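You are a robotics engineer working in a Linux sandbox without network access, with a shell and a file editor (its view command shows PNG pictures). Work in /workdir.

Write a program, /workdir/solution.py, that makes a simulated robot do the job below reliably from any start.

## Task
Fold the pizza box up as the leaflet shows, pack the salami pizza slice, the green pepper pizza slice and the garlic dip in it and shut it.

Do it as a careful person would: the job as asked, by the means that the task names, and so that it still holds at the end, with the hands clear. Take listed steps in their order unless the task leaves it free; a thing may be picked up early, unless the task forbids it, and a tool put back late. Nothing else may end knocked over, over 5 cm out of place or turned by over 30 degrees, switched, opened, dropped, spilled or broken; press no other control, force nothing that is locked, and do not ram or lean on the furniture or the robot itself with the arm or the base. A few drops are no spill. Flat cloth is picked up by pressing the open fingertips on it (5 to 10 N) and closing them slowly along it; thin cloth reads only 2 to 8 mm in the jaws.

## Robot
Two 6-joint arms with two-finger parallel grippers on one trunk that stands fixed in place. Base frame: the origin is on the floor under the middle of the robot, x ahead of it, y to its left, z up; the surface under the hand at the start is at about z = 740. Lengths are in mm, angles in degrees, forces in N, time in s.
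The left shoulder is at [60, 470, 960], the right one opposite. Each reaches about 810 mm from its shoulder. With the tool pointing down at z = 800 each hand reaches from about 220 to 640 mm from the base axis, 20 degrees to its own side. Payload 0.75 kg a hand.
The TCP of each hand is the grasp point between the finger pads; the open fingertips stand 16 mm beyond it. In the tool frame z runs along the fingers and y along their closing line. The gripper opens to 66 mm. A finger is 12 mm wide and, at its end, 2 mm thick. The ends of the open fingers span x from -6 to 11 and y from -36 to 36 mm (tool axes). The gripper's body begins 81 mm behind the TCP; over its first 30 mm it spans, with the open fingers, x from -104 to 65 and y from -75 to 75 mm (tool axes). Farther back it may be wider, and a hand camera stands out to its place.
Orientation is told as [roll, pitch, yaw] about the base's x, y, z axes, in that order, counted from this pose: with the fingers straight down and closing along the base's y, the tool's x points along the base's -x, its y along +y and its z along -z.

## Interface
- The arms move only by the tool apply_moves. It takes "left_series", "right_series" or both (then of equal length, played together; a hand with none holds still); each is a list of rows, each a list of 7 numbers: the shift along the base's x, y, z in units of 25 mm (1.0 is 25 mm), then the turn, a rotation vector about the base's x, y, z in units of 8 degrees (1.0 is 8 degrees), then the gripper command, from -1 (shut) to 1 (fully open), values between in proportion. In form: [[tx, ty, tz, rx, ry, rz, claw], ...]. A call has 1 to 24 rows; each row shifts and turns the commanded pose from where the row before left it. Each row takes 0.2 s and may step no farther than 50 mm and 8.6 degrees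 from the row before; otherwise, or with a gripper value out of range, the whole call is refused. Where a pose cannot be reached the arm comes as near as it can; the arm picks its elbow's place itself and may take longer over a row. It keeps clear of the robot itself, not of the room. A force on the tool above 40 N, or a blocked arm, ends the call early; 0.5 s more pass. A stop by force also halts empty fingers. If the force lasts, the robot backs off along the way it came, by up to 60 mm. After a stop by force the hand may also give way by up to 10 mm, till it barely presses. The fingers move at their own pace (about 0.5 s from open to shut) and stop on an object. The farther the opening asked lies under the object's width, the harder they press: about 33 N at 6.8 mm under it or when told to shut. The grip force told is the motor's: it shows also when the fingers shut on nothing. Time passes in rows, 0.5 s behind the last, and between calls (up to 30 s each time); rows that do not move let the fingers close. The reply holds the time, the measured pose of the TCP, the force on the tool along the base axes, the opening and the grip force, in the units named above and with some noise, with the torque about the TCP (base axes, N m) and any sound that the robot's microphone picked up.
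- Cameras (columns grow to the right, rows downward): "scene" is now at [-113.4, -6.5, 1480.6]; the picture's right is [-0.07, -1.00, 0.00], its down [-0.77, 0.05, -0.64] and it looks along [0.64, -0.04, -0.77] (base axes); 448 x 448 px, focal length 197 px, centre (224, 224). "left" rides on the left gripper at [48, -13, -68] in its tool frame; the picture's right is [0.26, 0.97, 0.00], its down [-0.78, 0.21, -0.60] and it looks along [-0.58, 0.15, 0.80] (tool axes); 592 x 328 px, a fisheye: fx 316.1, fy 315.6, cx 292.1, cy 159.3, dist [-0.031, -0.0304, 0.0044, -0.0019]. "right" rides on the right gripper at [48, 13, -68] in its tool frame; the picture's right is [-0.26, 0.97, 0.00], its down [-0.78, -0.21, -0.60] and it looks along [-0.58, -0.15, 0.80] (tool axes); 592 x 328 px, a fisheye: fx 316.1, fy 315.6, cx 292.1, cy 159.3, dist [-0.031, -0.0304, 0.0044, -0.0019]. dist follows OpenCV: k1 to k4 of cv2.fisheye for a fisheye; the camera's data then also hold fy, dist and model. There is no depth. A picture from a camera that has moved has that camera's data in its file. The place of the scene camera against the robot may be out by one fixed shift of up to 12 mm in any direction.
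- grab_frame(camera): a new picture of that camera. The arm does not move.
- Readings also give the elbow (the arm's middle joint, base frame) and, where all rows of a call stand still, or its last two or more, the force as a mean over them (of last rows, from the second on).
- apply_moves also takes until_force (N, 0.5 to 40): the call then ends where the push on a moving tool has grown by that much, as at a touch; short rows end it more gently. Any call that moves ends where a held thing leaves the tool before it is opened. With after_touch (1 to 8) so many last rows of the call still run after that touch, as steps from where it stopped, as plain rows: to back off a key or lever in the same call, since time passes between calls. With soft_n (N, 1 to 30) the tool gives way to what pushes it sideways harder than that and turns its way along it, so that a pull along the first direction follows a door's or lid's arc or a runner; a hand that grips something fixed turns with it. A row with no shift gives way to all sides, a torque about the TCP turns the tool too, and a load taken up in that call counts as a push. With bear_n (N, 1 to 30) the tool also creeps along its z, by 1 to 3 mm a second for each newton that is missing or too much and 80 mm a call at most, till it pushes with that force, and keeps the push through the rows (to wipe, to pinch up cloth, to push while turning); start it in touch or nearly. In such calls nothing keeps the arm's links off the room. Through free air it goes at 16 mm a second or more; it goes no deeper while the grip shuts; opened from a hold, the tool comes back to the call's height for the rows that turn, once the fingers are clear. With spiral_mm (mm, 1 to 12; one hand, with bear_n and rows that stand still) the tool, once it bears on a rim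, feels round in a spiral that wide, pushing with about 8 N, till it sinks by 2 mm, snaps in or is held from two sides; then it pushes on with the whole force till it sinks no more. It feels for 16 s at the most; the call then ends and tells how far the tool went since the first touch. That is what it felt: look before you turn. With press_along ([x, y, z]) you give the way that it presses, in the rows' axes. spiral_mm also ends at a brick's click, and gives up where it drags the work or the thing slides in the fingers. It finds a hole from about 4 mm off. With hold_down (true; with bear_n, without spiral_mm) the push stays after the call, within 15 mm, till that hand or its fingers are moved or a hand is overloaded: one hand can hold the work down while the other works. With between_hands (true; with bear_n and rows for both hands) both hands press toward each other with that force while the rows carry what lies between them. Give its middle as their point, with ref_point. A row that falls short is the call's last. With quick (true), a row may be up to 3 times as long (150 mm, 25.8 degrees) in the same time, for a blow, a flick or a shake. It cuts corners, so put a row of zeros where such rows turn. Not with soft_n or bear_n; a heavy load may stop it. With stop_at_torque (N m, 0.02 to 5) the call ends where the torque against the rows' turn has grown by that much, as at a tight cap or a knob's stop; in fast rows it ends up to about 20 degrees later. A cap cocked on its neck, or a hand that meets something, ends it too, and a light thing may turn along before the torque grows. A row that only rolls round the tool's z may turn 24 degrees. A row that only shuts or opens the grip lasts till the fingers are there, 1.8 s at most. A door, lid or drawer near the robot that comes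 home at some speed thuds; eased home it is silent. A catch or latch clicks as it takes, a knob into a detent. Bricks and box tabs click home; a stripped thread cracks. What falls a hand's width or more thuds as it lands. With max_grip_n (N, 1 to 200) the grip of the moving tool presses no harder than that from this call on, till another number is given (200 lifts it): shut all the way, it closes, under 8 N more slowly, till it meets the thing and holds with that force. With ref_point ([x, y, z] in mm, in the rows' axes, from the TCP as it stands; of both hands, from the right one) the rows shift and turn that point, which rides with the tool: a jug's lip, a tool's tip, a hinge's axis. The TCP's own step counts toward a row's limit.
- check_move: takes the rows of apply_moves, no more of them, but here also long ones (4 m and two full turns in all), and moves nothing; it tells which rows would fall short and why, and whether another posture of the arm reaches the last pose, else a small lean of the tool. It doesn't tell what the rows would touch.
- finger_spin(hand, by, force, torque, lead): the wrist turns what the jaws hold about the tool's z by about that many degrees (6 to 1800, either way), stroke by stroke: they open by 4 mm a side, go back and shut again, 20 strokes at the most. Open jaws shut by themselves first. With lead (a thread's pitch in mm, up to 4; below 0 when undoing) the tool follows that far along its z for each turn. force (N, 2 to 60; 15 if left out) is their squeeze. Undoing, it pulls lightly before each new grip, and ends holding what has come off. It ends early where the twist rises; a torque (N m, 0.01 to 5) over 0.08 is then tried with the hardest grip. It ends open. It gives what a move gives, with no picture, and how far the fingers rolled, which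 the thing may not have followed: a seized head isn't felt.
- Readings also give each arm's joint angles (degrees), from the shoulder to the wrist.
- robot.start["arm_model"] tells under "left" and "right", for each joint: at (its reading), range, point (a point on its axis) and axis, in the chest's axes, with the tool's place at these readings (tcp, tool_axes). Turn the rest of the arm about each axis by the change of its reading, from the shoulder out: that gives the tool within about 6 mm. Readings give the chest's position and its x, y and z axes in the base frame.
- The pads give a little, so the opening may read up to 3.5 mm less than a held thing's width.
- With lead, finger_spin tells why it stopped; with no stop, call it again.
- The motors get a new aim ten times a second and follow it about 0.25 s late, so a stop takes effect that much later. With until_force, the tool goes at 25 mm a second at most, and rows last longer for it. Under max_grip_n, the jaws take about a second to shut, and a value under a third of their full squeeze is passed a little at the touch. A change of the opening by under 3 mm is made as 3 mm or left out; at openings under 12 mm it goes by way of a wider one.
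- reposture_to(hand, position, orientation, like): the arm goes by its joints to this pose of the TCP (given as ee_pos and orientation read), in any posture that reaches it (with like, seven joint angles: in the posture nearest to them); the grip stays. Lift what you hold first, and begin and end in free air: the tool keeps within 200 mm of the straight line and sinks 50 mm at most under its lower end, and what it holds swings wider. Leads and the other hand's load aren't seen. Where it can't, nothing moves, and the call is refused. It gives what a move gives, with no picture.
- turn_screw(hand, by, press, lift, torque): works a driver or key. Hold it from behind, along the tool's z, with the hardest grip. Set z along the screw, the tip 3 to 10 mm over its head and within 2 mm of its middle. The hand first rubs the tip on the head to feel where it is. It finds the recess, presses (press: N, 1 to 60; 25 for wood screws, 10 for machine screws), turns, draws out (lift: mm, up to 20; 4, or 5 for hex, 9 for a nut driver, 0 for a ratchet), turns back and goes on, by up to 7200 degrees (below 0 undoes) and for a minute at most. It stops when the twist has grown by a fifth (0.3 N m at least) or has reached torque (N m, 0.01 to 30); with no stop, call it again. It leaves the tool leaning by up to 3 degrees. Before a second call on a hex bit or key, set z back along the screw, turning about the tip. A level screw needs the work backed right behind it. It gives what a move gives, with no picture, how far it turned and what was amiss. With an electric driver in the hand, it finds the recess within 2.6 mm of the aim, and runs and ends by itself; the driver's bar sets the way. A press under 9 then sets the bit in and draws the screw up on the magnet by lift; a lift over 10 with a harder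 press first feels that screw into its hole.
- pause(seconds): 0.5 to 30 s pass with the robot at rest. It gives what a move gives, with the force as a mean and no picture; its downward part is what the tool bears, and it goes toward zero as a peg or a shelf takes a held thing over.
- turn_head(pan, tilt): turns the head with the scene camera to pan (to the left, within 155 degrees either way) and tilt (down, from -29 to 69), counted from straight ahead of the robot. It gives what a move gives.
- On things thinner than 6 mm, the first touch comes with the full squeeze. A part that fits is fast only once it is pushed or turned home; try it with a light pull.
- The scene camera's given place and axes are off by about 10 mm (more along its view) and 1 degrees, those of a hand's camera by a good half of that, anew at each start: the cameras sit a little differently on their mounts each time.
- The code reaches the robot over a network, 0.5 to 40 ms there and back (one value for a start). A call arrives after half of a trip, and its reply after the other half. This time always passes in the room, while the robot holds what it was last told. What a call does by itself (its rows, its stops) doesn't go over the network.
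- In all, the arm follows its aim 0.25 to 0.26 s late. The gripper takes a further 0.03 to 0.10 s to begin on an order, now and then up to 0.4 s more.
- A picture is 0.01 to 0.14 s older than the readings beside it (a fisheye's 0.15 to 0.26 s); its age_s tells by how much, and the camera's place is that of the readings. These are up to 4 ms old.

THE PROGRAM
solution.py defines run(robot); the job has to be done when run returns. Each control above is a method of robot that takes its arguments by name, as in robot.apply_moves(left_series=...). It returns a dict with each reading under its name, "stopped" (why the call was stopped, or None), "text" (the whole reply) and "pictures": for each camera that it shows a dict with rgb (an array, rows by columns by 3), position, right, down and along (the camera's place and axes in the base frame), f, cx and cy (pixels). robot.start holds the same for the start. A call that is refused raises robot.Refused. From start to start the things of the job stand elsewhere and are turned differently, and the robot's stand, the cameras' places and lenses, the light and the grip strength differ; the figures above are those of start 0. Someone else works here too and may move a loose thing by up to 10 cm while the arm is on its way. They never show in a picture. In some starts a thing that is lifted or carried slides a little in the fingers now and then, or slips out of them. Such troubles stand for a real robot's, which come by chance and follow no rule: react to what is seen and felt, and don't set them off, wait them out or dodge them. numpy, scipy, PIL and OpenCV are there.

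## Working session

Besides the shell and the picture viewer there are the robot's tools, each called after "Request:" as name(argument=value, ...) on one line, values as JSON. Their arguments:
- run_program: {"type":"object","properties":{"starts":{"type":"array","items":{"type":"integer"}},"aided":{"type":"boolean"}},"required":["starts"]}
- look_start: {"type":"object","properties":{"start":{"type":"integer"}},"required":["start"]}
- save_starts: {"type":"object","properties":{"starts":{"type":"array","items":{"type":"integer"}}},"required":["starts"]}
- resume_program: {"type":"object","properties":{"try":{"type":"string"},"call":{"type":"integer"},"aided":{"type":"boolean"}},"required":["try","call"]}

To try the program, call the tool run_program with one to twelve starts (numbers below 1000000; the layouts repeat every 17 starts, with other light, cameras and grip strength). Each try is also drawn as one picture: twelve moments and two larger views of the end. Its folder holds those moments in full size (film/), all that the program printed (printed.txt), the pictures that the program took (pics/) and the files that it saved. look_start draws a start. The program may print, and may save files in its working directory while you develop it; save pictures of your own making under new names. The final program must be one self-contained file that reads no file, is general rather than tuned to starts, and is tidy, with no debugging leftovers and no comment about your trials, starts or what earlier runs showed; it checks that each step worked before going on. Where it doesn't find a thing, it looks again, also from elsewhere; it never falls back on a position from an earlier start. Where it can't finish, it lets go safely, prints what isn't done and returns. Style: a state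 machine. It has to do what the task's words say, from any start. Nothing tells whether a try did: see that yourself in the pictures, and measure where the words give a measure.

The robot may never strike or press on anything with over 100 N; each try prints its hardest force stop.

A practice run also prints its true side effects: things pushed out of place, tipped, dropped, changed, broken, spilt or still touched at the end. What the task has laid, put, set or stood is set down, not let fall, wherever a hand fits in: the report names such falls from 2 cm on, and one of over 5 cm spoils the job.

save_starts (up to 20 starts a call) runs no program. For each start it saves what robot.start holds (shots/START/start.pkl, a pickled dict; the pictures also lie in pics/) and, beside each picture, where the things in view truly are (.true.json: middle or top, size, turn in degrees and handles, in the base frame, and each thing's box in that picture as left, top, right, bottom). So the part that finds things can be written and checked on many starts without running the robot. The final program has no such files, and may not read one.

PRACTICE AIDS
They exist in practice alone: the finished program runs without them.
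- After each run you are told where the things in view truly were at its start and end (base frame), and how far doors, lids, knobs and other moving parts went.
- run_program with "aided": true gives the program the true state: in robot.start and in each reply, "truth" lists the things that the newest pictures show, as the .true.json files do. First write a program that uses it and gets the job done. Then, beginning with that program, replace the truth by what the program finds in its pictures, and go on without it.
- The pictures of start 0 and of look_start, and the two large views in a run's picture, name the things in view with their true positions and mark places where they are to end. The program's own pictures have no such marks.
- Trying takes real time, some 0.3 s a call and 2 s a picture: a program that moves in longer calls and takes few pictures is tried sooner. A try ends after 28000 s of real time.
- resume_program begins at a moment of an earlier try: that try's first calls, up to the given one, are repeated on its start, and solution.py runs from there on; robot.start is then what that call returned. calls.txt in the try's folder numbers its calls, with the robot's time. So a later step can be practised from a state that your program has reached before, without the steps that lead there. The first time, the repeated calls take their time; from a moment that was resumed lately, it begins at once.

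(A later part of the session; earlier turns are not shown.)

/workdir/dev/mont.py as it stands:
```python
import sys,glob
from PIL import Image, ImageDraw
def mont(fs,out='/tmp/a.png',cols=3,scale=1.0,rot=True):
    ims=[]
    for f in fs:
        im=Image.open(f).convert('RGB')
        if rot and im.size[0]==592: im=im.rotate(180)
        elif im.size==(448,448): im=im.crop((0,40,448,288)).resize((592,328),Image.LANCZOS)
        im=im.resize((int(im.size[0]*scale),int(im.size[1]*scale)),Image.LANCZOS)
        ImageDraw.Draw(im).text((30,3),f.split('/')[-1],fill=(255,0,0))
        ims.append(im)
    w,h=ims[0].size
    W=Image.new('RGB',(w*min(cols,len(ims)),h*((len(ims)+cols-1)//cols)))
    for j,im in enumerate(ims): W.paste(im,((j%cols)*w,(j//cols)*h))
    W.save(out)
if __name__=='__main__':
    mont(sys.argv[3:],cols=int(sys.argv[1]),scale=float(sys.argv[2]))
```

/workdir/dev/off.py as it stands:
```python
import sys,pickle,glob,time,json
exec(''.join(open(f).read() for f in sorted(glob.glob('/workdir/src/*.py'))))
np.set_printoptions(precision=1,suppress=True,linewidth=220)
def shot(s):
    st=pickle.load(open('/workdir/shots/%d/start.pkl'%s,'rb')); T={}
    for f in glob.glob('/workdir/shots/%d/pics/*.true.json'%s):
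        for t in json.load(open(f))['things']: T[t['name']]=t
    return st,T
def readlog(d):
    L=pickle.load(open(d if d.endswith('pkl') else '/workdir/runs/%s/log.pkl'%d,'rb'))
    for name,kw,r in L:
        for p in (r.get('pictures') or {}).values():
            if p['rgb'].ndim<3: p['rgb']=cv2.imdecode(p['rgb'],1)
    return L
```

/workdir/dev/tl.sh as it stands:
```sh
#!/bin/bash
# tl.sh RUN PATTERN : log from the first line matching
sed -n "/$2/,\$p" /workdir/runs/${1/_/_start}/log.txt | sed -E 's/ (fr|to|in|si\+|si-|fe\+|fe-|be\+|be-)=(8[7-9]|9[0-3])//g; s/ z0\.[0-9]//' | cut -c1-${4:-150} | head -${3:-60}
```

```bash
cd /workdir && dev/tl.sh 069_38 'raise_front CK 241' 45 190
```

```text
== raise_front CK 241 t=444 420,-279,742 y2 t0 fe+=94 si-=85 be-=94
 #245 look r n77 1.00 s1.1 at 426,-279,2 off 7,-2,-0.5 
 #260 look r n92 1.00 s1.0 at 374,-66,173 off 8,2,-0.2 
 #263 look r n73 0.99 s0.6 at 374,-67,173 off 8,1,-0.3 
 #267 look l n125 0.98 s1.5 at 373,-68,173 off 7,-0,-0.1 
  #279 under p2,-187,4 F2,-4,-4 w30/1 364,-69,761 y174 t9 si-=86 be-=94
  #285 bent p2,-145,38 F3,-8,3 w30/2 362,-73,742 y174 t0 to=71 in=12 si-=85 be-=94
  #292 raise16 p5,-148,52 F-0,-2,-5 w30/1 360,-76,741 y175 t0 fr=12 to=55 in=6 si-=85 be-=94
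  #293 raise50 p9,-105,77 F5,-4,1 w30/0 360,-77,741 y175 t0 fr=8 to=37 si-=85 be-=94
  #294 raise84 p9,-61,72 F5,-5,1 w30/0 360,-77,741 y175 t0 fr=8 to=33 si-=85 be-=94
 #298 look l n120 1.00 s1.7 at 367,-75,174 off 7,2,-0.7 fr=8~2(8) to=32~5(33) in=1~5(-0)
== raise_front CK 298 t=544 360,-77,741 y175 t0 fr=8 to=33 si-=85 be-=94
 #302 look r n70 0.99 s0.9 at 365,-77,174 off 8,2,-1.0 
 #306 look l n104 0.99 s0.9 at 364,-78,174 off 7,1,-1.0 
  #318 under p0,-188,7 F-1,-0,-3 w30/0 352,-87,759 y176 t9 fr=11 to=37 si-=86 be-=94
  #324 bent p7,-142,36 F4,-6,2 w30/1 350,-92,742 y177 t0 to=67 in=4 si-=85 be-=94
  #331 raise16 p4,-147,53 F-1,-2,-4 w30/0 350,-91,741 y177 t0 fr=15 to=50 si-=85 be-=94
  #332 raise50 p9,-106,78 F5,-6,1 w30/0 350,-91,741 y177 t0 fr=8 to=42 si-=85 be-=94
  #333 raise84 p8,-65,71 F5,-6,1 w30/0 350,-91,741 y177 t0 fr=8 to=42 si-=85 be-=94
 #337 look l n104 1.00 s3.4 at 358,-90,177 off 8,1,0.1 fr=13~2(8) to=33~5(42) in=2~5(1)
== raise_front CK 337 t=615 350,-91,741 y177 t0 fr=8 to=42 si-=85 be-=94
 #341 look r n73 0.99 s2.2 at 357,-91,177 off 9,3,-0.1 
 #345 look l n109 1.00 s1.3 at 355,-92,177 off 7,2,-0.2 
  #357 under p-1,-187,6 F1,-1,-4 w30/0 343,-93,760 y178 t9 fr=10 to=49 in=2 si-=86 be-=94
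  #363 bent p3,-142,37 F4,-8,2 w30/1 342,-99,742 y179 t0 to=78 in=5 si-=85 be-=94
  #368 raise16 p3,-148,53 F0,-1,-4 w30/0 341,-101,741 y179 t0 fr=16 to=53 in=2 si-=85 be-=94
  #369 raise50 p8,-105,77 F5,-5,1 w30/0 341,-101,741 y179 t0 fr=8 to=44 si-=85 be-=94
  #370 raise84 p5,-63,71 F3,-6,2 w30/0 341,-101,741 y179 t0 fr=8 to=44 si-=85 be-=94
 #374 look l n100 1.00 s2.2 at 349,-100,179 off 8,1,-0.3 fr=9~2(8) to=36~5(44) in=6~5(0)
== raise_front CK 374 t=685 341,-101,741 y179 t0 fr=8 to=44 si-=85 be-=94
 #378 look r n73 0.99 s0.9 at 348,-100,179 off 9,3,-0.5 
 #382 look l n86 1.00 s1.1 at 347,-102,179 off 8,1,-0.4 
  #397 under p1,-185,5 F0,-0,-3 w30/0 340,-106,760 y179 t9 fr=10 to=49 si-=86 be-=94
  #403 bent p6,-144,37 F2,-8,3 w30/1 338,-108,742 y180 t0 to=76 in=5 si-=85 be-=94
  #409 raise16 p5,-149,53 F0,-2,-5 w30/0 337,-109,741 y-180 t0 fr=16 to=54 in=2 si-=85 be-=94
  #410 raise50 p9,-107,78 F4,-6,1 w30/0 337,-109,741 y-180 t0 fr=8 to=46 si-=85 be-=94
  #411 raise84 p8,-65,71 F4,-6,1 w30/0 337,-109,741 y-180 t0 fr=8 to=45 si-=85 be-=94
 #415 look l n111 1.00 s3.1 at 345,-108,180 off 8,1,-0.0 fr=13~2(8) to=34~5(45) in=4~5(1)
== raise_front CK 415 t=756 337,-109,741 y-180 t0 fr=8 to=45 si-=85 be-=94
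 #419 look r n89 0.96 s1.9 at 344,-107,180 off 8,3,-0.3 
 #427 look r n80 0.91 s1.3 at 375,-72,173 off 8,2,-0.7 
 #430 look r n70 0.99 s1.2 at 375,-72,173 off 8,2,-0.6 
 #434 look l n105 1.00 s0.9 at 374,-73,173 off 7,1,-0.7 
  #444 under p0,-185,4 F1,-1,-4 w30/0 365,-75,760 y174 t9 fr=10 to=52 si-=86 be-=94
  #450 bent p6,-141,36 F4,-7,2 w30/1 364,-79,742 y175 t0 to=80 in=5 si-=85 be-=94
```

```bash
cd /workdir && for s in 34 35 36 37 38 39 40 42 44 45; do echo "-- $s"; grep -E ' (under|bent|raise16|raise50|raise84) ' runs/069_start$s/log.txt | head -5 | sed -E 's/ (si\+|si-|fe\+|fe-|be\+|be-)=[0-9]+//g' | cut -c1-120; done
```

```text
-- 34
  #279 under p-1,-188,5 F-0,-2,-0 w30/0 440,-100,760 y163 t9 fr=-2
  #286 bent p4,-145,33 F6,-8,4 w30/2 439,-104,742 y163 t0 to=64 in=12
  #293 raise16 p6,-145,46 F-1,-2,-5 w30/1 437,-107,741 y163 t0 fr=13 to=50 in=6
  #294 raise50 p7,-105,71 F7,-6,3 w30/0 437,-107,741 y163 t0 fr=45 to=62 in=9
  #295 raise84 p8,-58,70 F6,-6,4 w30/0 437,-107,741 y163 t0 fr=85 to=61 in=8
-- 35
  #259 under p-2,-188,5 F-0,-2,-2 w30/1 429,-70,760 y173 t10
  #264 bent p3,-145,35 F5,-9,4 w30/2 427,-74,742 y173 t0 to=69 in=12
  #270 raise16 p4,-148,47 F-0,-4,-5 w30/1 426,-75,741 y173 t0 fr=12 to=55 in=6
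  #271 raise50 p5,-110,73 F5,-7,3 w30/1 426,-75,741 y173 t0 fr=43 to=63 in=8
  #272 raise84 p6,-63,71 F5,-6,4 w30/0 426,-75,741 y173 t0 fr=80 to=66 in=8
-- 36
  #199 under p-0,-187,4 F0,-2,-3 w30/1 376,-74,760 y173 t9
  #204 bent p0,-146,37 F4,-8,4 w30/1 377,-79,742 y173 t0 to=68 in=13
  #210 raise16 p2,-148,50 F-1,-2,-6 w30/1 375,-81,741 y173 t0 fr=14 to=51 in=5
  #211 raise50 p5,-107,77 F6,-6,1 w30/1 375,-81,741 y173 t0 fr=44 to=59 in=7
  #212 raise84 p3,-64,74 F5,-7,4 w30/0 375,-81,741 y173 t0 fr=75 to=64 in=8
-- 37
  #244 under p-0,-188,3 F1,-2,-4 w30/0 369,-77,760 y173 t9
  #249 bent p-0,-146,38 F3,-8,3 w30/1 369,-82,742 y173 t0 to=70 in=12
  #256 raise16 p4,-147,51 F-1,-2,-6 w30/1 368,-84,741 y173 t0 fr=15 to=53 in=5
  #257 raise50 p7,-107,77 F4,-5,1 w30/0 368,-84,741 y173 t0 fr=40 to=66 in=8
  #258 raise84 p7,-62,74 F4,-5,4 w30/0 368,-84,741 y173 t0 fr=72 to=68 in=9
-- 38
  #279 under p2,-187,4 F2,-4,-4 w30/1 364,-69,761 y174 t9
  #285 bent p2,-145,38 F3,-8,3 w30/2 362,-73,742 y174 t0 to=71 in=12
  #292 raise16 p5,-148,52 F-0,-2,-5 w30/1 360,-76,741 y175 t0 fr=12 to=55 in=6
  #293 raise50 p9,-105,77 F5,-4,1 w30/0 360,-77,741 y175 t0 fr=8 to=37
  #294 raise84 p9,-61,72 F5,-5,1 w30/0 360,-77,741 y175 t0 fr=8 to=33
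-- 39
  #235 under p-0,-188,5 F0,-1,-3 w30/1 366,-75,760 y172 t9
  #240 bent p-0,-147,39 F3,-7,2 w30/1 366,-77,742 y173 t0 to=69 in=12
  #246 raise16 p2,-149,52 F-1,-2,-6 w30/1 364,-80,741 y173 t0 fr=14 to=53 in=5
  #247 raise50 p4,-109,78 F5,-6,2 w30/0 364,-80,741 y173 t0 fr=40 to=65 in=8
  #248 raise84 p4,-65,75 F6,-6,2 w30/1 364,-80,741 y173 t0 fr=69 to=70 in=9
-- 40
  #225 under p-1,-188,4 F3,-2,-3 w30/1 379,-72,758 y173 t9
  #230 bent p-3,-145,38 F3,-8,4 w30/1 377,-76,742 y173 t0 to=75 in=12
  #237 raise16 p2,-147,50 F1,-2,-6 w30/1 375,-79,741 y173 t0 fr=15 to=56 in=5
  #238 raise50 p3,-107,75 F6,-7,2 w30/0 375,-79,741 y173 t0 fr=39 to=69 in=8
  #239 raise84 p2,-64,73 F5,-7,3 w30/0 375,-79,741 y173 t0 fr=71 to=71 in=8
-- 42
  #220 under p1,-186,4 F0,-1,-5 w30/0 371,-72,760 y173 t9
  #225 bent p0,-147,38 F3,-9,4 w30/1 370,-74,742 y174 t0 to=70 in=12
  #231 raise16 p4,-148,51 F-1,-3,-6 w30/1 368,-77,741 y174 t0 fr=14 to=53 in=5
  #232 raise50 p6,-108,76 F6,-8,2 w30/0 368,-77,741 y174 t0 fr=38 to=67 in=8
  #233 raise84 p5,-64,74 F6,-6,2 w30/0 368,-77,741 y174 t0 fr=68 to=72 in=9
-- 44
  #233 under p-0,-189,4 F1,-3,-4 w30/1 371,-72,760 y173 t10
  #238 bent p1,-147,37 F3,-8,0 w30/1 369,-78,742 y173 t0 to=66 in=12
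  #244 raise16 p4,-148,52 F-1,-2,-6 w30/1 368,-81,741 y174 t0 fr=14 to=50 in=5
  #245 raise50 p5,-109,76 F5,-7,3 w30/1 368,-81,741 y174 t0 fr=42 to=58 in=7
  #246 raise84 p4,-64,74 F5,-8,4 w30/0 368,-81,741 y174 t0 fr=72 to=66 in=9
-- 45
  #293 under p1,-187,5 F1,-2,-2 w30/1 440,-59,759 y172 t9
  #298 bent p2,-144,38 F5,-7,5 w30/1 439,-59,742 y171 t0 to=75 in=12
  #303 raise16 p6,-148,47 F-1,-3,-6 w30/2 437,-61,741 y172 t0 fr=14 to=55 in=4
  #304 raise50 p6,-107,72 F7,-6,2 w30/1 437,-61,741 y172 t0 fr=43 to=68 in=7
  #305 raise84 p6,-64,71 F6,-6,2 w30/0 437,-61,741 y172 t0 fr=79 to=66 in=7
```

```bash
cd /workdir && cat dev/calls.py dev/truth.py dev/see.py; python3 dev/truth.py 069_38 275 298 front,top,inner; ls runs/069_start38 runs/069_start38/pics | head -30
```

```text
import sys,pickle,numpy as np
np.set_printoptions(precision=0,suppress=True,linewidth=200)
run,a,b=sys.argv[1],int(sys.argv[2]),int(sys.argv[3]); n,s=run.split('_')
for name,kw,q in pickle.load(open('/workdir/runs/%s_start%s/log.pkl'%(n,s),'rb')):
    if a<=q.get('n',-1)<=b:
        h='left' if 'left_series' in kw else 'right' if 'right_series' in kw else None
        if h is None: print(q['n'],name); continue
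        rows=np.array(kw[h+'_series'])
        print(q['n'],h[0],len(rows),'d',rows[:,:3].sum(0)*25,'p',np.array(q[h+'_ee_pos']),'F',np.array(q[h+'_wrist_force']),'w%.0f/%.0f'%(q[h+'_opening'],q[h+'_finger_force']),'q',np.array(q[h+'_joint angles'])[[0,1,3,4,5,6]])
import sys,pickle,numpy as np
run,a,b=sys.argv[1],int(sys.argv[2]),int(sys.argv[3]); n,s=run.split('_'); keys=sys.argv[4].split(',')
for name,kw,q in pickle.load(open('/workdir/runs/%s_start%s/log.pkl'%(n,s),'rb')):
    if a<=q.get('n',-1)<=b:
        h='left' if 'left_series' in kw else 'right' if 'right_series' in kw else None; T=q['truth']
        print(q['n'],h and h[0],h and np.round(q[h+'_ee_pos']),h and np.round(q[h+'_wrist_force']),' '.join('%s=%.0f'%(k,T[k]['now']) for k in keys if k in T), T.get('pizza box',{}).get('centre'))
exec(open('/workdir/dev/off.py').read())
import types,os
m=sys.modules['sol']=types.ModuleType('sol'); m.__dict__.update({k:v for k,v in globals().items() if isinstance(v,type)})
from PIL import Image
def replay(d,calls,draw=True):
    L=readlog(d); fs=[]
    J=pickle.load(open(sorted(glob.glob('/workdir/runs/%s/ck_*.pkl'%d),key=lambda f:int(f.split('_')[-1][:-4]))[-1],'rb'))[0]
    for i,(name,kw,r) in enumerate(L):
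        if name=='note' and kw[0]=='belief' and L[i-1][2].get('n') in calls:
            g=L[i-1][2]; _,h,q,x,cov,mounts,guesses=kw; B=Belief(); B.x,B.cov,B.mounts=x.copy(),cov.copy(),mounts
            v=View(g['pictures'][h]); B.aim_camera(v,h,q,B.x); fit=B.explain(v,h,q,guesses,J.room); B.aim_camera(v,h,q,fit.x)
            own,_,at,nm=B.silhouette(v,fit.x); card=card_mask(v)*J.room.backdrop(v); found,miss,tell=find_edges(v,card,at,nm,3)
            b=g['truth'].get('pizza box'); print(g['n'],fit.count,'%.2f'%fit.share,fit.x[36:39],b and (b['centre'],b['yaw']),{c:round(a) for c,a in zip(CREASES,fit.x[40:]) if c in guesses[0]})
            im=v.rgb.copy()
            for p,f,ms,t in zip(at,found,miss,tell): cv2.circle(im,tuple((p-.5).round().astype(int)),2,(0,0,255) if f and abs(ms)<1.8 else (255,0,0) if t else (255,255,255),-1)
            fs.append('/tmp/s%d.png'%g['n']); Image.fromarray(im).save(fs[-1])
    return fs
if __name__=='__main__':
    fs=[]
    for a in sys.argv[1:]:
        d,c=a.split(':'); fs+=replay(d.replace('_','_start'),[int(k) for k in c.split(',')])
    os.system('python3 /workdir/dev/mont.py %d 1 %s'%(min(3,len(fs)) if len(fs)!=4 else 2,' '.join(fs)))
275 r [ 448. -122.  780.] [ 3. -0.  2.] front=0 top=0 inner=0 [366.0, -68.0, 742.0]
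276 r [ 448. -122.  779.] [-1. -1.  2.] front=0 top=0 inner=0 [366.0, -68.0, 742.0]
277 r [ 438. -118.  813.] [ 6.  5. -2.] front=0 top=0 inner=0 [364.0, -67.0, 762.0]
278 l [377. 119. 763.] [-4.  3.  4.] front=-2 top=0 inner=0 [364.0, -67.0, 762.0]
279 l [374. 105. 762.] [-2.  4. -4.] front=-1 top=-0 inner=0 [364.0, -69.0, 761.0]
280 r [ 448. -140.  825.] [ 6.  5. -3.] front=3 top=2 inner=2 [363.0, -72.0, 745.0]
281 r [385.  18. 835.] [-5. -7.  1.] front=3 top=2 inner=2 [363.0, -72.0, 745.0]
282 r [372.  38. 764.] [-4. -5.  3.] front=3 top=2 inner=2 [363.0, -72.0, 745.0]
283 r [370.  37. 758.] [-2. -2.  3.] front=3 top=2 inner=2 [363.0, -72.0, 744.0]
284 r [369.  36. 750.] [ 3. -1. 26.] front=-0 top=10 inner=8 [362.0, -73.0, 742.0]
285 l [368.  66. 795.] [-2.  8.  3.] front=-0 top=71 inner=12 [362.0, -73.0, 742.0]
286 l [374. 100. 766.] [ 1. -2.  2.] front=-0 top=33 inner=1 [362.0, -73.0, 742.0]
287 r [363. -26. 829.] [ 5.  6. -3.] front=-0 top=33 inner=1 [360.0, -76.0, 742.0]
288 r [ 361. -115.  783.] [ 2. -0.  2.] front=-0 top=33 inner=1 [360.0, -76.0, 742.0]
289 r [ 359. -116.  758.] [-1. -4.  3.] front=0 top=33 inner=1 [360.0, -76.0, 741.0]
290 r [ 360. -112.  765.] [-0. -2. -4.] front=0 top=33 inner=1 [360.0, -76.0, 742.0]
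291 r [ 359. -114.  758.] [ 3.  1. 20.] front=0 top=33 inner=1 [360.0, -76.0, 741.0]
292 l [366.  70. 809.] [ 1.  2. -5.] front=12 top=55 inner=6 [360.0, -76.0, 741.0]
293 l [358.  30. 832.] [-5.  5.  1.] front=8 top=37 inner=-0 [360.0, -77.0, 741.0]
294 l [353. -12. 827.] [-5.  6.  1.] front=8 top=33 inner=-0 [360.0, -77.0, 741.0]
295 l [372. 108. 852.] [ 5. -4. -3.] front=8 top=33 inner=-0 [360.0, -77.0, 741.0]
296 l [394. 153. 886.] [-5.  6. -1.] front=8 top=33 inner=-0 [360.0, -77.0, 741.0]
297 l [395. 153. 886.] [-5.  6. -0.] front=8 top=33 inner=-0 [360.0, -77.0, 741.0]
298 None None None front=8 top=33 inner=-0 [360.0, -77.0, 741.0]
runs/069_start38:
calls.txt
ck_0.pkl
ck_101.pkl
ck_13.pkl
ck_176.pkl
ck_241.pkl
ck_298.pkl
ck_337.pkl
ck_374.pkl
ck_415.pkl
ck_463.pkl
ck_499.pkl
ck_535.pkl
ck_572.pkl
film
film.png
log.pkl
log.txt
pics
printed.txt
solution.py

runs/069_start38/pics:
000_left.json
000_left.png
000_right.json
000_right.png
000_scene.json
000_scene.png
```

```bash
cd /workdir && dev/tl.sh 069_36 'roll_front CK 216' 50 170; for s in 34 35 37 39 40 42 44 45; do echo "-- $s"; sed -n '/== roll_front/,/== crease_lid/p' runs/069_start$s/log.txt | grep -E 'heard|look|==|home|STOP' | sed -E 's/ (si\+|si-|fe\+|fe-|be\+|be-)=[0-9]+//g' | cut -c1-150; done
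```

```text
== roll_front CK 216 t=454 375,-81,741 y173 t0 fr=34 to=32 si+=85 si-=85
  #218 up p4,-57,46 F6,-5,5 w44/0 375,-81,741 y173 t0 in=12 fe+=95 fe-=95
#219 STOP stopped in row 8 (left hand): the held thing left the tool; the commanded pose is now the 
  #220 down p4,-81,23 F-5,8,3 w30/4 375,-81,741 y173 t0 to=98 in=50
  #221 in68 p3,-71,22 F-2,3,6 w21/30 375,-81,741 y173 t0 to=95 in=62
  #222 in82 p2,-75,24 F-2,2,6 w17/26 375,-82,741 y173 t0 to=82 in=81
  #223 in94 p2,-79,25 F2,-2,8 w12/33 375,-82,741 y173 t0 to=71 in=100
  #224 in104 p2,-83,25 F-1,1,7 w9/34 375,-82,741 y173 t0 to=72 in=108
#225 heard: click, click
  #225 home p2,-83,24 F11,-15,20 w8/32 375,-82,741 y173 t0 to=79 in=101
  #226 home p2,-81,22 F8,-13,25 w10/24 375,-82,741 y173 t0 to=80 in=101
 #230 look l n125 0.95 s3.1 at 372,-86,173 off -3,-4,0.4 fr=58~0(90) to=53~7(79) in=55~7(100)
== roll_front CK 230 t=480 375,-82,741 y173 t0 to=79 in=100
  #233 up p4,-96,36 F8,-10,4 w66/0 375,-82,741 y173 t0 to=80 in=100
  #234 down p9,-68,12 F7,-11,2 w31/0 376,-83,741 y173 t0 to=80 in=99
  #235 in68 p3,-75,11 F-8,9,-3 w16/2 376,-84,741 y173 t0 to=80 in=99
  #236 in82 p3,-80,13 F-6,6,0 w10/3 376,-84,741 y173 t0 to=80 in=99
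  #237 in94 p3,-82,13 F-6,6,0 w8/20 376,-84,741 y173 t0 to=81 in=100
  #238 in104 p3,-84,14 F-7,7,-1 w9/22 376,-84,741 y173 t0 to=81 in=100
  #239 home p3,-84,14 F5,-8,5 w8/20 376,-84,741 y173 t0 to=81 in=100
  #240 home p3,-83,12 F3,-6,14 w10/25 376,-84,741 y173 t0 to=81 in=99
 #244 look l n125 0.95 s2.0 at 372,-88,173 off -4,-4,0.2 fr=58~0(90) to=53~7(81) in=55~7(98)
== roll_front CK 244 t=503 376,-84,741 y173 t0 to=81 in=98
  #246 up p3,-94,38 F9,-13,7 w66/1 376,-84,741 y173 t0 to=81 in=98
  #247 down p7,-68,13 F7,-13,1 w32/1 377,-84,741 y173 t0 to=82 in=97
  #248 in68 p2,-76,12 F-8,8,-5 w16/2 377,-85,741 y172 t0 to=82 in=97
  #249 in82 p2,-80,14 F-6,6,-2 w9/8 377,-85,741 y172 t0 to=82 in=98
  #250 in94 p2,-83,15 F-6,5,0 w8/21 377,-85,741 y172 t0 to=82 in=98
  #251 in104 p1,-85,15 F-7,8,-0 w9/22 377,-85,741 y172 t0 to=82 in=98
  #252 home p2,-85,14 F6,-10,5 w8/20 377,-85,741 y172 t0 to=82 in=98
  #253 home p2,-83,12 F6,-10,15 w10/26 377,-85,741 y172 t0 to=82 in=98
 #257 look l n120 0.94 s1.9 at 372,-88,173 off -5,-3,0.9 fr=59~0(90) to=50~7(82) in=55~7(97)
== roll_front CK 257 t=525 377,-85,741 y172 t0 to=82 in=97
  #260 up p5,-94,36 F8,-12,6 w66/0 377,-85,741 y172 t0 to=82 in=97
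  #261 down p7,-68,10 F8,-12,2 w31/0 377,-85,741 y172 t0 to=82 in=97
  #262 in68 p2,-76,11 F-7,8,-3 w16/3 378,-86,741 y172 t0 to=82 in=97
  #263 in82 p2,-81,12 F-6,4,-2 w9/10 378,-86,741 y172 t0 to=83 in=98
  #264 in94 p2,-83,13 F-5,5,0 w8/20 378,-86,741 y172 t0 to=83 in=98
  #265 in104 p2,-85,14 F-7,6,0 w9/22 378,-86,741 y172 t0 to=83 in=98
  #266 home p2,-85,13 F6,-10,5 w8/20 378,-86,741 y172 t0 to=83 in=98
  #267 home p3,-83,12 F5,-10,16 w10/25 378,-86,741 y172 t0 to=83 in=98
 #271 look l n116 0.95 s2.8 at 373,-89,173 off -5,-3,0.6 fr=58~0(90) to=40~7(82) in=10~7(97)
== roll_front CK 271 t=546 378,-86,741 y172 t0 to=82 in=97
  #274 up p4,-66,30 F6,-7,1 w44/0 378,-86,741 y172 t0 to=82 in=97
  #275 down p8,-69,11 F9,-15,2 w30/2 378,-86,741 y172 t0 to=83 in=96
  #276 in68 p2,-76,11 F-6,7,-3 w17/3 379,-87,741 y172 t0 to=83 in=96
  #277 in82 p2,-81,13 F-6,6,0 w10/3 379,-87,741 y172 t0 to=83 in=96
  #278 in94 p2,-84,14 F-6,5,0 w8/20 379,-87,741 y172 t0 to=83 in=97
  #279 in104 p2,-85,14 F-5,4,0 w9/32 379,-87,741 y172 t0 to=83 in=97
  #280 home p2,-86,14 F7,-10,6 w8/33 379,-87,741 y172 t0 to=84 in=97
-- 34
== roll_front CK 299 t=581 437,-107,741 y163 t0 fr=36 to=30
#302 STOP stopped in row 8 (left hand): the held thing left the tool; the commanded pose is now the 
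  #308 home p0,-84,20 F10,-10,14 w8/24 437,-108,741 y163 t0 fr=90 to=75 in=105
#309 heard: click, click
  #309 home p1,-83,18 F9,-9,21 w10/22 437,-108,741 y163 t0 fr=90 to=80 in=100
 #313 look l n81 0.95 s2.0 at 435,-105,164 off -2,3,1.1 z0.2 fr=83~2(90) to=80~7(80) in=100~7(99)
== lock_front CK 313 t=608 437,-108,741 y163 t0 fr=90 to=80 in=99
== crease_lid CK 320 t=624 437,-108,741 y163 t0 fr=90 to=81 in=98
-- 35
== roll_front CK 276 t=543 427,-75,741 y173 t0 fr=37 to=33
  #284 home p-3,-82,28 F7,-10,17 w8/33 427,-75,741 y173 t0 fr=90 to=74 in=106
#285 heard: click, click
  #285 home p-3,-80,26 F5,-8,22 w10/33 427,-75,741 y173 t0 fr=90 to=79 in=101
 #289 look l n94 0.97 s1.8 at 419,-72,-186 off -8,3,0.5 z0.4 fr=83~2(90) to=80~7(79) in=100~7(100)
== lock_front CK 289 t=567 427,-75,741 y173 t0 fr=90 to=79 in=100
== crease_lid CK 294 t=582 427,-75,741 y173 t0 fr=90 to=82 in=98
-- 37
== roll_front CK 262 t=514 368,-83,741 y173 t0 fr=33 to=35
#267 STOP stopped in row 8 (left hand): the held thing left the tool; the commanded pose is now the 
  #273 home p-0,-85,22 F9,-13,18 w8/25 368,-84,741 y173 t0 fr=90 to=76 in=104
#274 heard: click, click
  #274 home p-0,-84,20 F6,-12,24 w10/24 368,-84,741 y173 t0 fr=90 to=80 in=101
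 #278 look l n107 0.97 s2.8 at 372,-88,174 off 4,-4,1.0 z0.2 fr=86~2(90) to=80~7(79) in=100~7(100)
== lock_front CK 278 t=541 368,-84,741 y173 t0 fr=90 to=79 in=100
== crease_lid CK 284 t=559 368,-84,741 y173 t0 fr=89 to=92 in=87
-- 39
== roll_front CK 252 t=502 364,-80,741 y173 t0 fr=31 to=35
  #261 home p2,-85,23 F8,-14,15 w8/34 364,-81,741 y173 t0 fr=90 to=74 in=106
#262 heard: click, click
  #262 home p2,-83,20 F6,-11,22 w10/22 364,-81,741 y173 t0 fr=90 to=80 in=100
 #266 look l n112 0.94 s2.8 at 367,-87,174 off 3,-6,1.1 z0.1 fr=85~2(90) to=80~7(80) in=100~7(99)
== lock_front CK 266 t=528 364,-81,741 y173 t0 fr=90 to=80 in=99
== crease_lid CK 271 t=544 364,-81,741 y173 t0 fr=89 to=94 in=85
-- 40
== roll_front CK 243 t=470 375,-79,741 y173 t0 fr=32 to=37
#247 STOP stopped in row 8 (left hand): the held thing left the tool; the commanded pose is now the 
  #253 home p4,-84,20 F10,-14,16 w8/27 376,-80,741 y173 t0 fr=90 to=75 in=105
#254 heard: click, click
  #254 home p3,-82,19 F8,-10,23 w10/18 376,-80,741 y173 t0 fr=90 to=79 in=101
 #258 look l n49 0.91 s1.4 at 370,-79,173 off -6,1,0.3 z0.4 fr=83~2(90) to=80~7(79) in=100~7(100)
== lock_front CK 258 t=497 376,-80,741 y173 t0 fr=90 to=79 in=100
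== crease_lid CK 263 t=512 376,-80,741 y173 t0 fr=90 to=81 in=98
-- 42
== roll_front CK 237 t=491 368,-77,741 y174 t0 fr=31 to=36
  #246 home p4,-84,21 F8,-13,14 w8/24 368,-77,741 y174 t0 fr=90 to=77 in=104
#247 heard: click, click
  #247 home p3,-82,18 F6,-9,20 w10/16 368,-77,741 y174 t0 fr=90 to=79 in=101
 #251 look l n111 0.97 s2.7 at 369,-81,174 off 1,-4,-0.0 z0.6 fr=89~5(90) to=80~7(79) in=100~7(100)
== lock_front CK 251 t=516 368,-77,741 y174 t0 fr=90 to=79 in=100
== crease_lid CK 257 t=533 368,-77,741 y174 t0 fr=90 to=81 in=98
-- 44
== roll_front CK 250 t=510 367,-81,741 y174 t0 fr=33 to=32
#255 STOP stopped in row 8 (left hand): the held thing left the tool; the commanded pose is now the 
  #261 home p4,-83,21 F10,-13,16 w8/24 368,-83,741 y173 t0 fr=90 to=76 in=104
#262 heard: click, click
  #262 home p3,-81,19 F6,-10,22 w10/24 368,-83,741 y173 t0 fr=90 to=80 in=101
 #266 look l n83 0.93 s1.5 at 370,-84,173 off 2,-1,0.4 z0.2 fr=84~2(90) to=80~7(79) in=100~7(100)
== lock_front CK 266 t=538 368,-83,741 y173 t0 fr=90 to=79 in=100
== crease_lid CK 272 t=553 368,-83,741 y173 t0 fr=89 to=89 in=90
-- 45
== roll_front CK 309 t=596 437,-61,741 y172 t0 fr=36 to=35
  #317 home p3,-82,21 F12,-11,16 w8/24 437,-62,741 y171 t0 fr=90 to=74 in=106
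#318 heard: click, click
  #318 home p3,-81,20 F9,-10,23 w10/21 437,-62,741 y171 t0 fr=90 to=80 in=101
 #322 look l n75 0.97 s1.4 at 435,-60,172 off -2,2,0.8 z0.3 fr=83~2(90) to=80~7(79) in=100~7(100)
== lock_front CK 322 t=619 437,-62,741 y171 t0 fr=90 to=79 in=100
== crease_lid CK 329 t=637 437,-62,741 y171 t0 fr=90 to=79 in=100
```

```bash
cd /workdir && cat src/g_lid.py src/i_food.py
```

```text
# ---------------------------------------------------------------- the lid

def front_pose(belief, u=0):
    return belief.place(vec(u, -86, 53)), facing(belief.direction(vec(0, 1, 0)), 30)


def press_front(belief, hand, force, u=0):
    """Both fingertips press on top of the rolled front wall."""
    point, R = front_pose(belief, u)
    hand.travel(point + 10 * UP, R, at=vec(-2.3, 0, 16), width=24, height=100).settle(3)
    hand.move(point, force=-3 * UP, rows=2).move(force=-force * UP, rows=2).attempt()


class Lid:
    """The moves of one hand on the back wall and the lid. Their angle is the sum of both creases."""

    NOSE = vec(7.6, 0, 16)

    def __init__(self, belief, hand):
        self.belief, self.hand = belief, hand
        self.forward = belief.direction(vec(0, -1, 0))

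    def angle(self):
        return self.belief.angle('back') + self.belief.angle('lid')

    def spot(self, angle, along):
        back = min(angle - self.belief.angle('lid'), 90)
        turn, origin = self.belief.panel('lid', back=back, lid=angle - back)
        return origin + turn @ vec(0, 140.5 + along, -HALF_CARD)

    def lifting(self):
        options = []
        for name, s in (('wing+', 1), ('wing-', -1)):
            poses = []
            for angle in (0, 10, 20, 30, 40, 50, 60, 70, 55, 40, 25):
                turn, origin = self.belief.panel(name, back=angle * 0.85, lid=angle * 0.15, **{name: 90})
                lag = 15 + angle / 4
                poses.append((origin + turn @ vec(s * 111, 232, 0), axes_from(turn @ vec(-s * cos(lag), -sin(lag), 0), turn[:, 2])))
            options.append(either_way(self.hand, poses))
        return max(options, key=self.hand.ease)

    def lift(self):
        """Take a wing by its faces and lift the lid off the table with it."""
        poses = self.lifting()
        take_wall(self.hand, poses)
        for point, R in poses[1:]:
            self.hand.move(point, R)
        self.hand.attempt()
        leave_wall(self.hand)

    def contact(self, angle):
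        """The pose of the shut fingers that bear on the lid from behind; while it is low, its end rests on their flank.

        They keep sliding toward the hinge, so that their friction holds the box down.
        """
        lean = np.interp(angle, (15, 40, 100, 180), (28, 40, 40, 22))
        depth, slope = np.interp(angle, (10, 25, 60, 90, 130, 180), (28, 34, 34, 38, 58, 68)), max(angle, 101 - lean)
        return self.spot(angle, 173) - depth * (UP * sin(slope) - self.forward * cos(slope)), facing(self.forward, lean)

    def ease(self):
        point, R = self.contact(15)
        return self.hand.ease([(point - 40 * self.forward, R)] + [self.contact(angle) for angle in (15, 45, 75, 105, 135, 160, 180)])

    def lean_on(self, angle, force=2.0, rows=1):
        self.hand.move(*self.contact(angle), at=self.NOSE, rows=rows, force=force * (self.forward * sin(angle) + UP * cos(angle)))

    def get_under(self):
        point, R = self.contact(self.angle())
        self.hand.travel(point - 40 * self.forward, R, at=self.NOSE, width=0).settle(4)
        self.hand.move(point, rows=2)

    def push(self, start, end):
        for angle in np.linspace(start, end, int(abs(end - start) / 6) + 2)[1:]:
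            self.lean_on(angle)
        return self.hand

    def enter(self, start, end, what):
        """Push on, but no farther if the lid does not give way."""
        hand = self.push(start, end)
        if not hand.attempt() or hand.point()[2] - hand.goal()[2] > 6:
            hand.note('jam')
            raise Trouble('%s stands on the wall' % what)

    def tuck_wings(self):
        self.push(self.angle(), 125).run()
        self.enter(125, 138, 'a wing')
        self.enter(138, 150, 'a wing')
        self.hand.note('a150')

    def tuck_flap(self, helper):
        """The other hand bends the flap in and goes down with it, till its edge is behind the front wall."""
        def face(angle, bend, along):
            turn, origin = self.belief.panel('flap', back=90, lid=angle - 90, flap=bend)
            return origin + turn @ vec(0, 313.6 + along, -HALF_CARD)

        helper.move(helper.goal() + 8 * UP)
        helper.move(face(160, 104, 28) + 45 * self.forward, facing(-self.forward, 35), at=self.NOSE, rows=3).settle()
        self.push(150, 160).run()
        for angle, along, onward in ((160, 28, 163), (163, 29, 166), (166, 29, 170)):
            helper.move(face(angle, 108, along), force=-2 * self.forward, rows=3).run()
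            helper.note('guide')
            self.lean_on(onward, 3, 2)
            self.hand.run()
            self.hand.note('a%d' % onward)
        helper.move(helper.goal() + 50 * self.forward + 20 * UP, rows=4).run(True)
        self.enter(170, 174, 'the flap')
        self.hand.note('a174')

    def press_home(self):
        hand = self.push(174, 180)
        self.lean_on(182, 14, 3)
        hand.move(hand.goal() - 4 * self.forward, force=-14 * UP - 4 * self.forward, rows=3).attempt()
        hand.note('down')
        hand.wait(25)
        hand.move(hand.goal() + 30 * UP, rows=10).move(hand.goal() + 60 * (UP - self.forward)).run(True)
        hand.note('off')


# ---------------------------------------------------------------- the food

def cheese(x, y):
    return np.where((abs(y) < (x + 75) / 4 - 3) & (x < 17), 0.0, np.nan)


def salami_pattern(x, y):
    """Redness of a thing's top round the place where it is gripped; a slice's crust lies toward x."""
    return cheese(x, y) + sum(np.clip((radius + 1 - np.hypot(x - a, y - b)) / 2, 0, 1)
                              for a, b, radius in ((-24, 2.5, 9), (10.7, 9.8, 9.6), (2.2, -8.8, 8.6)))


def pepper_pattern(x, y):
    return cheese(x, y) - sum(np.clip(1.4 - abs(np.hypot(x - a, y - b) - 7.2) / 2, 0, 1)
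                              * ((x - a) * cos(gap) + (y - b) * sin(gap) < 3)
                              for a, b, gap in ((-30, 0.6, 55), (4.5, 9.7, 92), (-3.6, -9.5, -5)))


def dip_pattern(x, y):
    radius = np.hypot(x, y)
    return np.where(abs(radius - 25.5) < 7, np.clip(radius - 25.5, -1, 1), np.nan)


class Food:
    """A thing to pack. Its pose is the middle of its top where it is gripped, and its turn."""

    CARRY = 82

    def __init__(self, name, pattern, slot, likeness, height=15.5, width=39.0, depth=11.5, grip=7):
        self.name, self.pattern, self.slot = name, pattern, vec(*slot, 2 * HALF_CARD + height)
        self.likeness, self.height, self.width, self.depth, self.grip = likeness, height, width, depth, grip
        self.round = pattern is dip_pattern
        self.pose = self.taking = self.placing = None

    def find(self, view, support):
        """The pose at which the thing shows in a picture, lying at about this level; None if it does not."""
        redness = np.where(view.light > 55, view.warmth - 0.1, 0).astype(np.float32)
        corner = view.on_level(view.centre, support + self.height) - vec(260, 260, 0)
        x, y = np.meshgrid(*[np.arange(0, 520, 2.0)] * 2)
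        above = sample(redness, view.project(corner + np.dstack([x, y, 0 * x])))
        x, y = np.meshgrid(*[np.arange(-56, 57, 2.0)] * 2)
        matches = []
        for turn in range(0, 1 if self.round else 360, 8):
            pattern = self.pattern(x * cos(turn) + y * sin(turn), y * cos(turn) - x * sin(turn))
            mean = np.isfinite(pattern) / np.isfinite(pattern).sum()
            pattern = np.nan_to_num((pattern - np.nanmean(pattern)) / np.nanstd(pattern))
            variance = cv2.filter2D(above ** 2, -1, mean) - cv2.filter2D(above, -1, mean) ** 2
            score = cv2.filter2D(above, -1, pattern * mean) / np.sqrt(variance + 0.02 ** 2)
            matches.append((score.max(), cv2.minMaxLoc(score)[3], turn))
        _, cell, turn = max(matches)
        pose, self.match = self.refine(view, redness, np.r_[corner + 2 * vec(*cell, 0), turn])
        return pose if self.match > self.likeness and abs(pose[2] - support - self.height) < 30 else None

    def refine(self, view, redness, pose):
        x, y = np.meshgrid(*[np.arange(-56, 57, 1.0)] * 2)
        pattern = self.pattern(x, y)
        points, pattern = np.dstack([x, y, 0 * x])[np.isfinite(pattern)], pattern[np.isfinite(pattern)]

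        def mismatch(trial):
            pixels = view.project(trial[:3] + points @ rot_z(trial[3]).T)
            shown = view.shows(pixels) & (sample(view.light, pixels) > 55)
            if shown.mean() < 0.6:
                return 1.0
            cov = np.cov(pattern[shown], sample(redness, pixels[shown]))
            return -cov[0, 1] / math.sqrt((cov[0, 0] + 1e-6) * (cov[1, 1] + 0.02 ** 2))

        best = minimize(mismatch, pose, method='Nelder-Mead',
                        options={'initial_simplex': pose + np.vstack([np.zeros(4), np.diag([2, 2, 5, 4])]), 'xatol': 0.05})
        return best.x, -best.fun

    def lies_in(self, belief, view, pose):
        """Whether the thing seen at this pose lies on the box's floor, at its own place."""
        slot = belief.place(self.slot)
        miss = norm(view.on_level(view.project(pose[:3]), slot[2]) - slot)
        return miss < 13 and pose[2] < slot[2] + 20 and (self.round or abs(wrap(pose[3] - belief.x[38] + 90)) < 12)

    def grips(self, belief, hand):
        """The tool's axes for taking the thing and for setting it down."""
        def leaning(point, turn, lean):
            R = rot(np.cross(UP, hand.homeward(point)) * lean) @ rot_z(turn) @ DOWNWARD
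            return [(point - self.depth * UP, R), (np.r_[point[:2], TABLE + self.CARRY + 12], R)]

        start, goal, options = self.pose[:3], belief.place(self.slot), []
        for lean, flip in itertools.product((0, 3, 6, 9, 12, 16, 22, 30), (180, 0)):
            if self.round:
                last, swing = belief.x[38] + flip, bearing(hand.homeward(goal)) - bearing(hand.homeward(start))
                options.append((leaning(start, last - swing, lean), leaning(goal, last, lean)))
            else:
                options += [(leaning(start, self.pose[3] + flip, lean), leaning(goal, belief.x[38] - 90 + flip, other))
                            for other in (0, 3, 6)]
        taking, placing = max(options, key=lambda pair: min(2, *map(hand.ease, pair)))
        return taking[0][1], placing[0][1]

    def take(self, belief, hand):
        """Close in on the thing by sight and grip it lightly."""
        for _ in range(4):
            R, self.placing = self.grips(belief, hand)
            in_box = abs(belief.local(self.pose[:3])[:2]).max() < 130
            hand.travel(self.pose[:3] + (45 if in_box else 28) * UP, R, width=66).settle()
            before, self.pose = self.pose, self.find(hand.picture(), self.pose[2] - self.height)
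            self.note(hand, 'hover', self.pose)
            if self.pose is None:
                raise Trouble('the %s is gone from its place' % self.name)
            if norm(self.pose[:3] - before[:3]) < 8:
                break
        self.taking = R if self.round else rot_z(self.pose[3] - before[3]) @ R
        hand.move(self.pose[:3] + 14 * UP, self.taking, width=min(66, self.width + 16), rows=2).settle(1.5)
        hand.move(self.pose[:3] - self.depth * UP, rows=4).settle(1.5)
        hand.move(width=0).move(rows=2).run(max_grip_n=self.grip)
        self.note(hand, 'gripped', self.pose)
        if not self.held(hand):
            raise Trouble('the %s is not in the jaws' % self.name)

    def held(self, hand):
        return -20 < hand.opening() - self.width < 12 and hand.reading('finger_force') > 1

    def carry(self, belief, hand):
        """Bring the thing over its place in the box. Returns its pose as seen there."""
        level = max(belief.x[39] + self.CARRY + self.height - self.depth, hand.goal()[2] + 10)
        hand.move(hand.goal() + 10 * UP, rows=2).move(np.r_[hand.goal()[:2], level], step=12)
        hand.swing(np.r_[belief.place(self.slot)[:2], level], self.placing).settle()
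        if not self.held(hand):
            raise Trouble('the %s has slipped out' % self.name)
        expected = np.r_[hand.point() + self.depth * UP, belief.x[38] - 90]
        seen = self.find(hand.picture(), expected[2] - self.height)
        self.note(hand, 'held', seen)
        return seen if seen is not None and norm(seen[:3] - expected[:3]) < 25 else expected

    def put(self, belief, hand, pose):
        """Set the thing down from where it hangs now, and let go."""
        p, R = hand.pose()
        turn, goal = 0 if self.round else wrap(belief.x[38] - 90 - pose[3]), belief.place(self.slot)
        lowest = goal[2] - self.height + pose[2] - hand.point(TIP)[2] + 1
        hand.move(np.r_[goal[:2], pose[2]], rot_z(np.clip(turn, -20, 20)) @ hand.aim[1], at=(pose[:3] - p) @ R)
        hand.move(goal + 20 * UP, step=12).settle(1.5).move(np.r_[goal[:2], max(goal[2], lowest)], rows=5).settle(3)
        self.note(hand, 'set', None)
        hand.move(width=hand.opening() + 11).move(rows=2).move(hand.goal() + 70 * UP, step=15).run(True)
        self.pose = np.r_[goal, belief.x[38] - 90]

    def put_back(self, hand):
        if self.held(hand):
            hand.travel(self.pose[:3] - self.depth * UP, self.taking).attempt()


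def foods():
    return [Food('salami pizza slice', salami_pattern, (-34, -22), 0.8),
            Food('green pepper pizza slice', pepper_pattern, (34, -22), 0.68),
            Food('garlic dip', dip_pattern, (0, 45), 0.75, height=24, width=50, depth=14, grip=15)]
```

```bash
cd /workdir && dev/tl.sh 069_37 'pack CK 569' 32 170; echo; dev/tl.sh 069_45 'pack CK 641' 32 170
```

```text
== pack CK 569 t=996 389,32,741 y180 t0 to=95 in=84 ba=26 fl=84
 #572 look l n131 0.96 s0.7 at 390,37,180 off 1,5,0.2 
  #572 sal in box m0.93 tip z134.6 w66/0.1 true uv -33,-26 y-2 foot 3 tilt 0 err 1,2,1.2,2
  #572 gre in box m0.86 tip z134.6 w66/0.1 true uv 36,-16 y2 foot 3 tilt 0 err 0,5,-2.5,0
  #572 gar in box m0.38 tip z134.6 w66/0.1 true uv 130,-417 y-179 foot 12 tilt 0
  #575 gar seek m0.33 tip z131.5 w66/0.0 true uv 130,-417 y-179 foot 12 tilt 0
  #578 gar seek m-1.00 tip z129.8 w66/0.1 true uv 130,-417 y-179 foot 12 tilt 0
  #581 gar seek m-1.00 tip z128.2 w66/0.1 true uv 130,-417 y-179 foot 12 tilt 0
  #584 gar seek m0.48 tip z130.8 w66/0.1 true uv 130,-417 y-179 foot 12 tilt 0
  #587 gar seek m0.33 tip z129.5 w66/0.1 true uv 130,-417 y-179 foot 12 tilt 0
  #590 gar seek m0.30 tip z129.1 w66/0.1 true uv 130,-417 y-179 foot 12 tilt 0
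  #593 gar seek m0.90 tip z130.1 w66/0.0 true uv 130,-417 y-179 foot 12 tilt 0 err 2,7,6.2,0
 #596 look r n230 0.97 s0.6 at 389,37,180 off 0,5,0.4 ba=25~1(26) li=1~1(-1)
  #599 gar hover m0.99 tip z69.8 w66/0.0 true uv 130,-417 y-179 foot 12 tilt 0 err -6,2,-2.3,0
  #605 gar hover m0.99 tip z63.3 w66/0.0 true uv 130,-417 y-179 foot 12 tilt 0 err -6,2,-2.1,0
  #612 gar gripped m0.99 tip z16.9 w47/12.8 true uv 133,-419 y-179 foot 12 tilt 0 err -3,0,-2.1,0
  #618 gar held m0.93 tip z91.7 w47/12.4 true uv -1,44 y132 foot 87 tilt 0 err 3,4,-1.1,0
 #620 look r n207 0.97 s0.6 at 389,37,180 off 0,5,0.5 
  #627 gar set m0.93 tip z7.5 w47/12.9 true uv 2,46 y132 foot 3 tilt 1
== pack CK 628 t=1056 389,32,741 y180 t0 to=95 in=84 ba=26 fl=84
 #631 look l n141 0.99 s0.5 at 390,36,180 off 1,4,0.3 
  #631 sal in box m0.93 tip z136.3 w66/0.1 true uv -33,-26 y-2 foot 3 tilt 0 err 1,1,-0.8,3
  #631 gre in box m0.86 tip z136.3 w66/0.1 true uv 36,-16 y2 foot 3 tilt 0 err 0,5,-2.7,0
  #631 gar in box m0.93 tip z136.3 w66/0.1 true uv 2,46 y132 foot 3 tilt 0 err 1,15,7.9,0
== shut CK 631 t=1060 389,32,741 y180 t0 to=95 in=84 fl=84 wi+=89 wi-=97
 #634 look l n102 0.98 s0.5 at 390,37,180 off 1,5,0.5 
 #641 look r n237 1.00 s0.7 at 390,36,180 off 1,4,0.3 ba=26~1(26) li=0~1(-1)
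  #646 a150 p2,-5,109 F5,7,1 w0/19 389,32,741 y180 t0 to=95 in=84 ba=91 li=59 fl=84 wi+=89 wi-=97
  #649 guide p1,-73,81 F4,-6,2 w23/0 389,32,741 y180 t0 to=95 in=84 ba=90 li=69 fl=117 wi+=89 wi-=97
  #650 a163 p1,-12,86 F5,8,3 w0/19 390,32,741 y179 t0 to=95 in=84 ba=88 li=75 fl=121 wi+=89 wi-=97
  #651 guide p1,-74,73 F0,-2,3 w23/0 390,32,741 y179 t0 to=95 in=84 ba=88 li=75 fl=115 wi+=89 wi-=97
  #652 a166 p1,-12,79 F6,8,3 w0/19 390,32,741 y179 t0 to=95 in=84 ba=86 li=80 fl=114 wi+=89 wi-=97

== pack CK 641 t=1117 406,10,741 y180 t0 to=95 in=84 ba=28 fl=82
 #644 look l n86 0.98 s0.4 at 407,9,180 off 1,-1,0.2 
  #644 sal in box m0.93 tip z138.3 w66/0.1 true uv -34,-26 y-3 foot 3 tilt 0 err 1,-4,0.8,2
  #644 gre in box m0.86 tip z138.3 w66/0.1 true uv 37,-18 y2 foot 3 tilt 0 err 1,-1,-1.2,-0
  #644 gar in box m-1.00 tip z138.3 w66/0.1 true uv -46,-294 y179 foot 12 tilt 0
  #647 gar seek m-1.00 tip z136.7 w66/0.1 true uv -46,-294 y179 foot 12 tilt 0
  #650 gar seek m-1.00 tip z122.6 w66/0.2 true uv -46,-294 y179 foot 12 tilt 0
  #653 gar seek m-1.00 tip z131.6 w66/0.0 true uv -46,-294 y179 foot 12 tilt 0
  #656 gar seek m0.46 tip z132.0 w66/0.1 true uv -46,-294 y179 foot 12 tilt 0
  #659 gar seek m0.35 tip z130.5 w66/0.1 true uv -46,-294 y179 foot 12 tilt 0
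  #662 gar seek m0.47 tip z123.0 w66/0.0 true uv -46,-294 y179 foot 12 tilt 0
  #665 gar seek m0.92 tip z131.1 w66/0.0 true uv -46,-294 y179 foot 12 tilt 0 err 6,9,12.0,0
 #668 look r n128 1.00 s0.8 at 407,9,180 off 1,-1,0.4 ba=26~1(28) li=1~2(-1)
  #673 gar hover m0.99 tip z76.7 w66/0.1 true uv -46,-294 y179 foot 12 tilt 0 err 1,-2,-0.4,0
  #677 gar hover m0.99 tip z63.0 w66/0.0 true uv -46,-294 y179 foot 12 tilt 0 err 1,-1,-0.4,0
  #680 gar gripped m0.99 tip z21.3 w49/12.4 true uv -46,-295 y179 foot 12 tilt 0 err 1,-2,-0.4,0
  #686 gar held m0.94 tip z88.9 w49/13.0 true uv -1,42 y147 foot 79 tilt 1 err 2,-1,1.4,0
 #688 look r n121 1.00 s0.4 at 407,9,180 off 1,-1,0.3 
  #693 gar set m0.94 tip z12.3 w49/13.0 true uv 1,45 y148 foot 3 tilt 0
== pack CK 694 t=1172 406,10,741 y180 t0 to=95 in=84 ba=28 fl=82
 #697 look l n90 1.00 s0.3 at 407,9,180 off 1,-1,0.3 
  #697 sal in box m0.93 tip z136.8 w66/0.0 true uv -34,-26 y-3 foot 3 tilt 0 err 1,-4,1.0,2
  #697 gre in box m0.87 tip z136.8 w66/0.0 true uv 37,-18 y2 foot 3 tilt 0 err 1,-2,-2.2,-0
  #697 gar in box m0.93 tip z136.8 w66/0.0 true uv 1,45 y148 foot 3 tilt 0 err 1,9,9.5,0
== shut CK 697 t=1176 406,10,741 y180 t0 to=95 in=84 fl=82 wi+=88 wi-=93
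 #700 look l n72 0.96 s0.3 at 407,10,180 off 1,-0,0.3 
 #706 look r n123 1.00 s0.4 at 407,10,180 off 1,-0,0.4 ba=26~1(28) li=1~2(-1)
  #711 a150 p3,-6,111 F6,6,2 w0/24 406,10,741 y180 t0 to=95 in=84 ba=91 li=57 fl=82 wi+=88 wi-=93
  #714 guide p-1,-74,82 F5,-5,0 w26/0 406,11,741 y180 t0 to=95 in=84 ba=90 li=68 fl=110 wi+=88 wi-=93
  #715 a163 p3,-12,84 F7,7,3 w0/24 406,11,741 y180 t0 to=95 in=84 ba=88 li=75 fl=111 wi+=88 wi-=93
  #716 guide p-1,-73,73 F-1,-1,3 w26/0 406,11,741 y180 t0 to=95 in=84 ba=88 li=76 fl=111 wi+=88 wi-=93
  #717 a166 p3,-12,78 F5,8,2 w0/24 406,10,741 y180 t0 to=95 in=84 ba=86 li=80 fl=111 wi+=88 wi-=93
```

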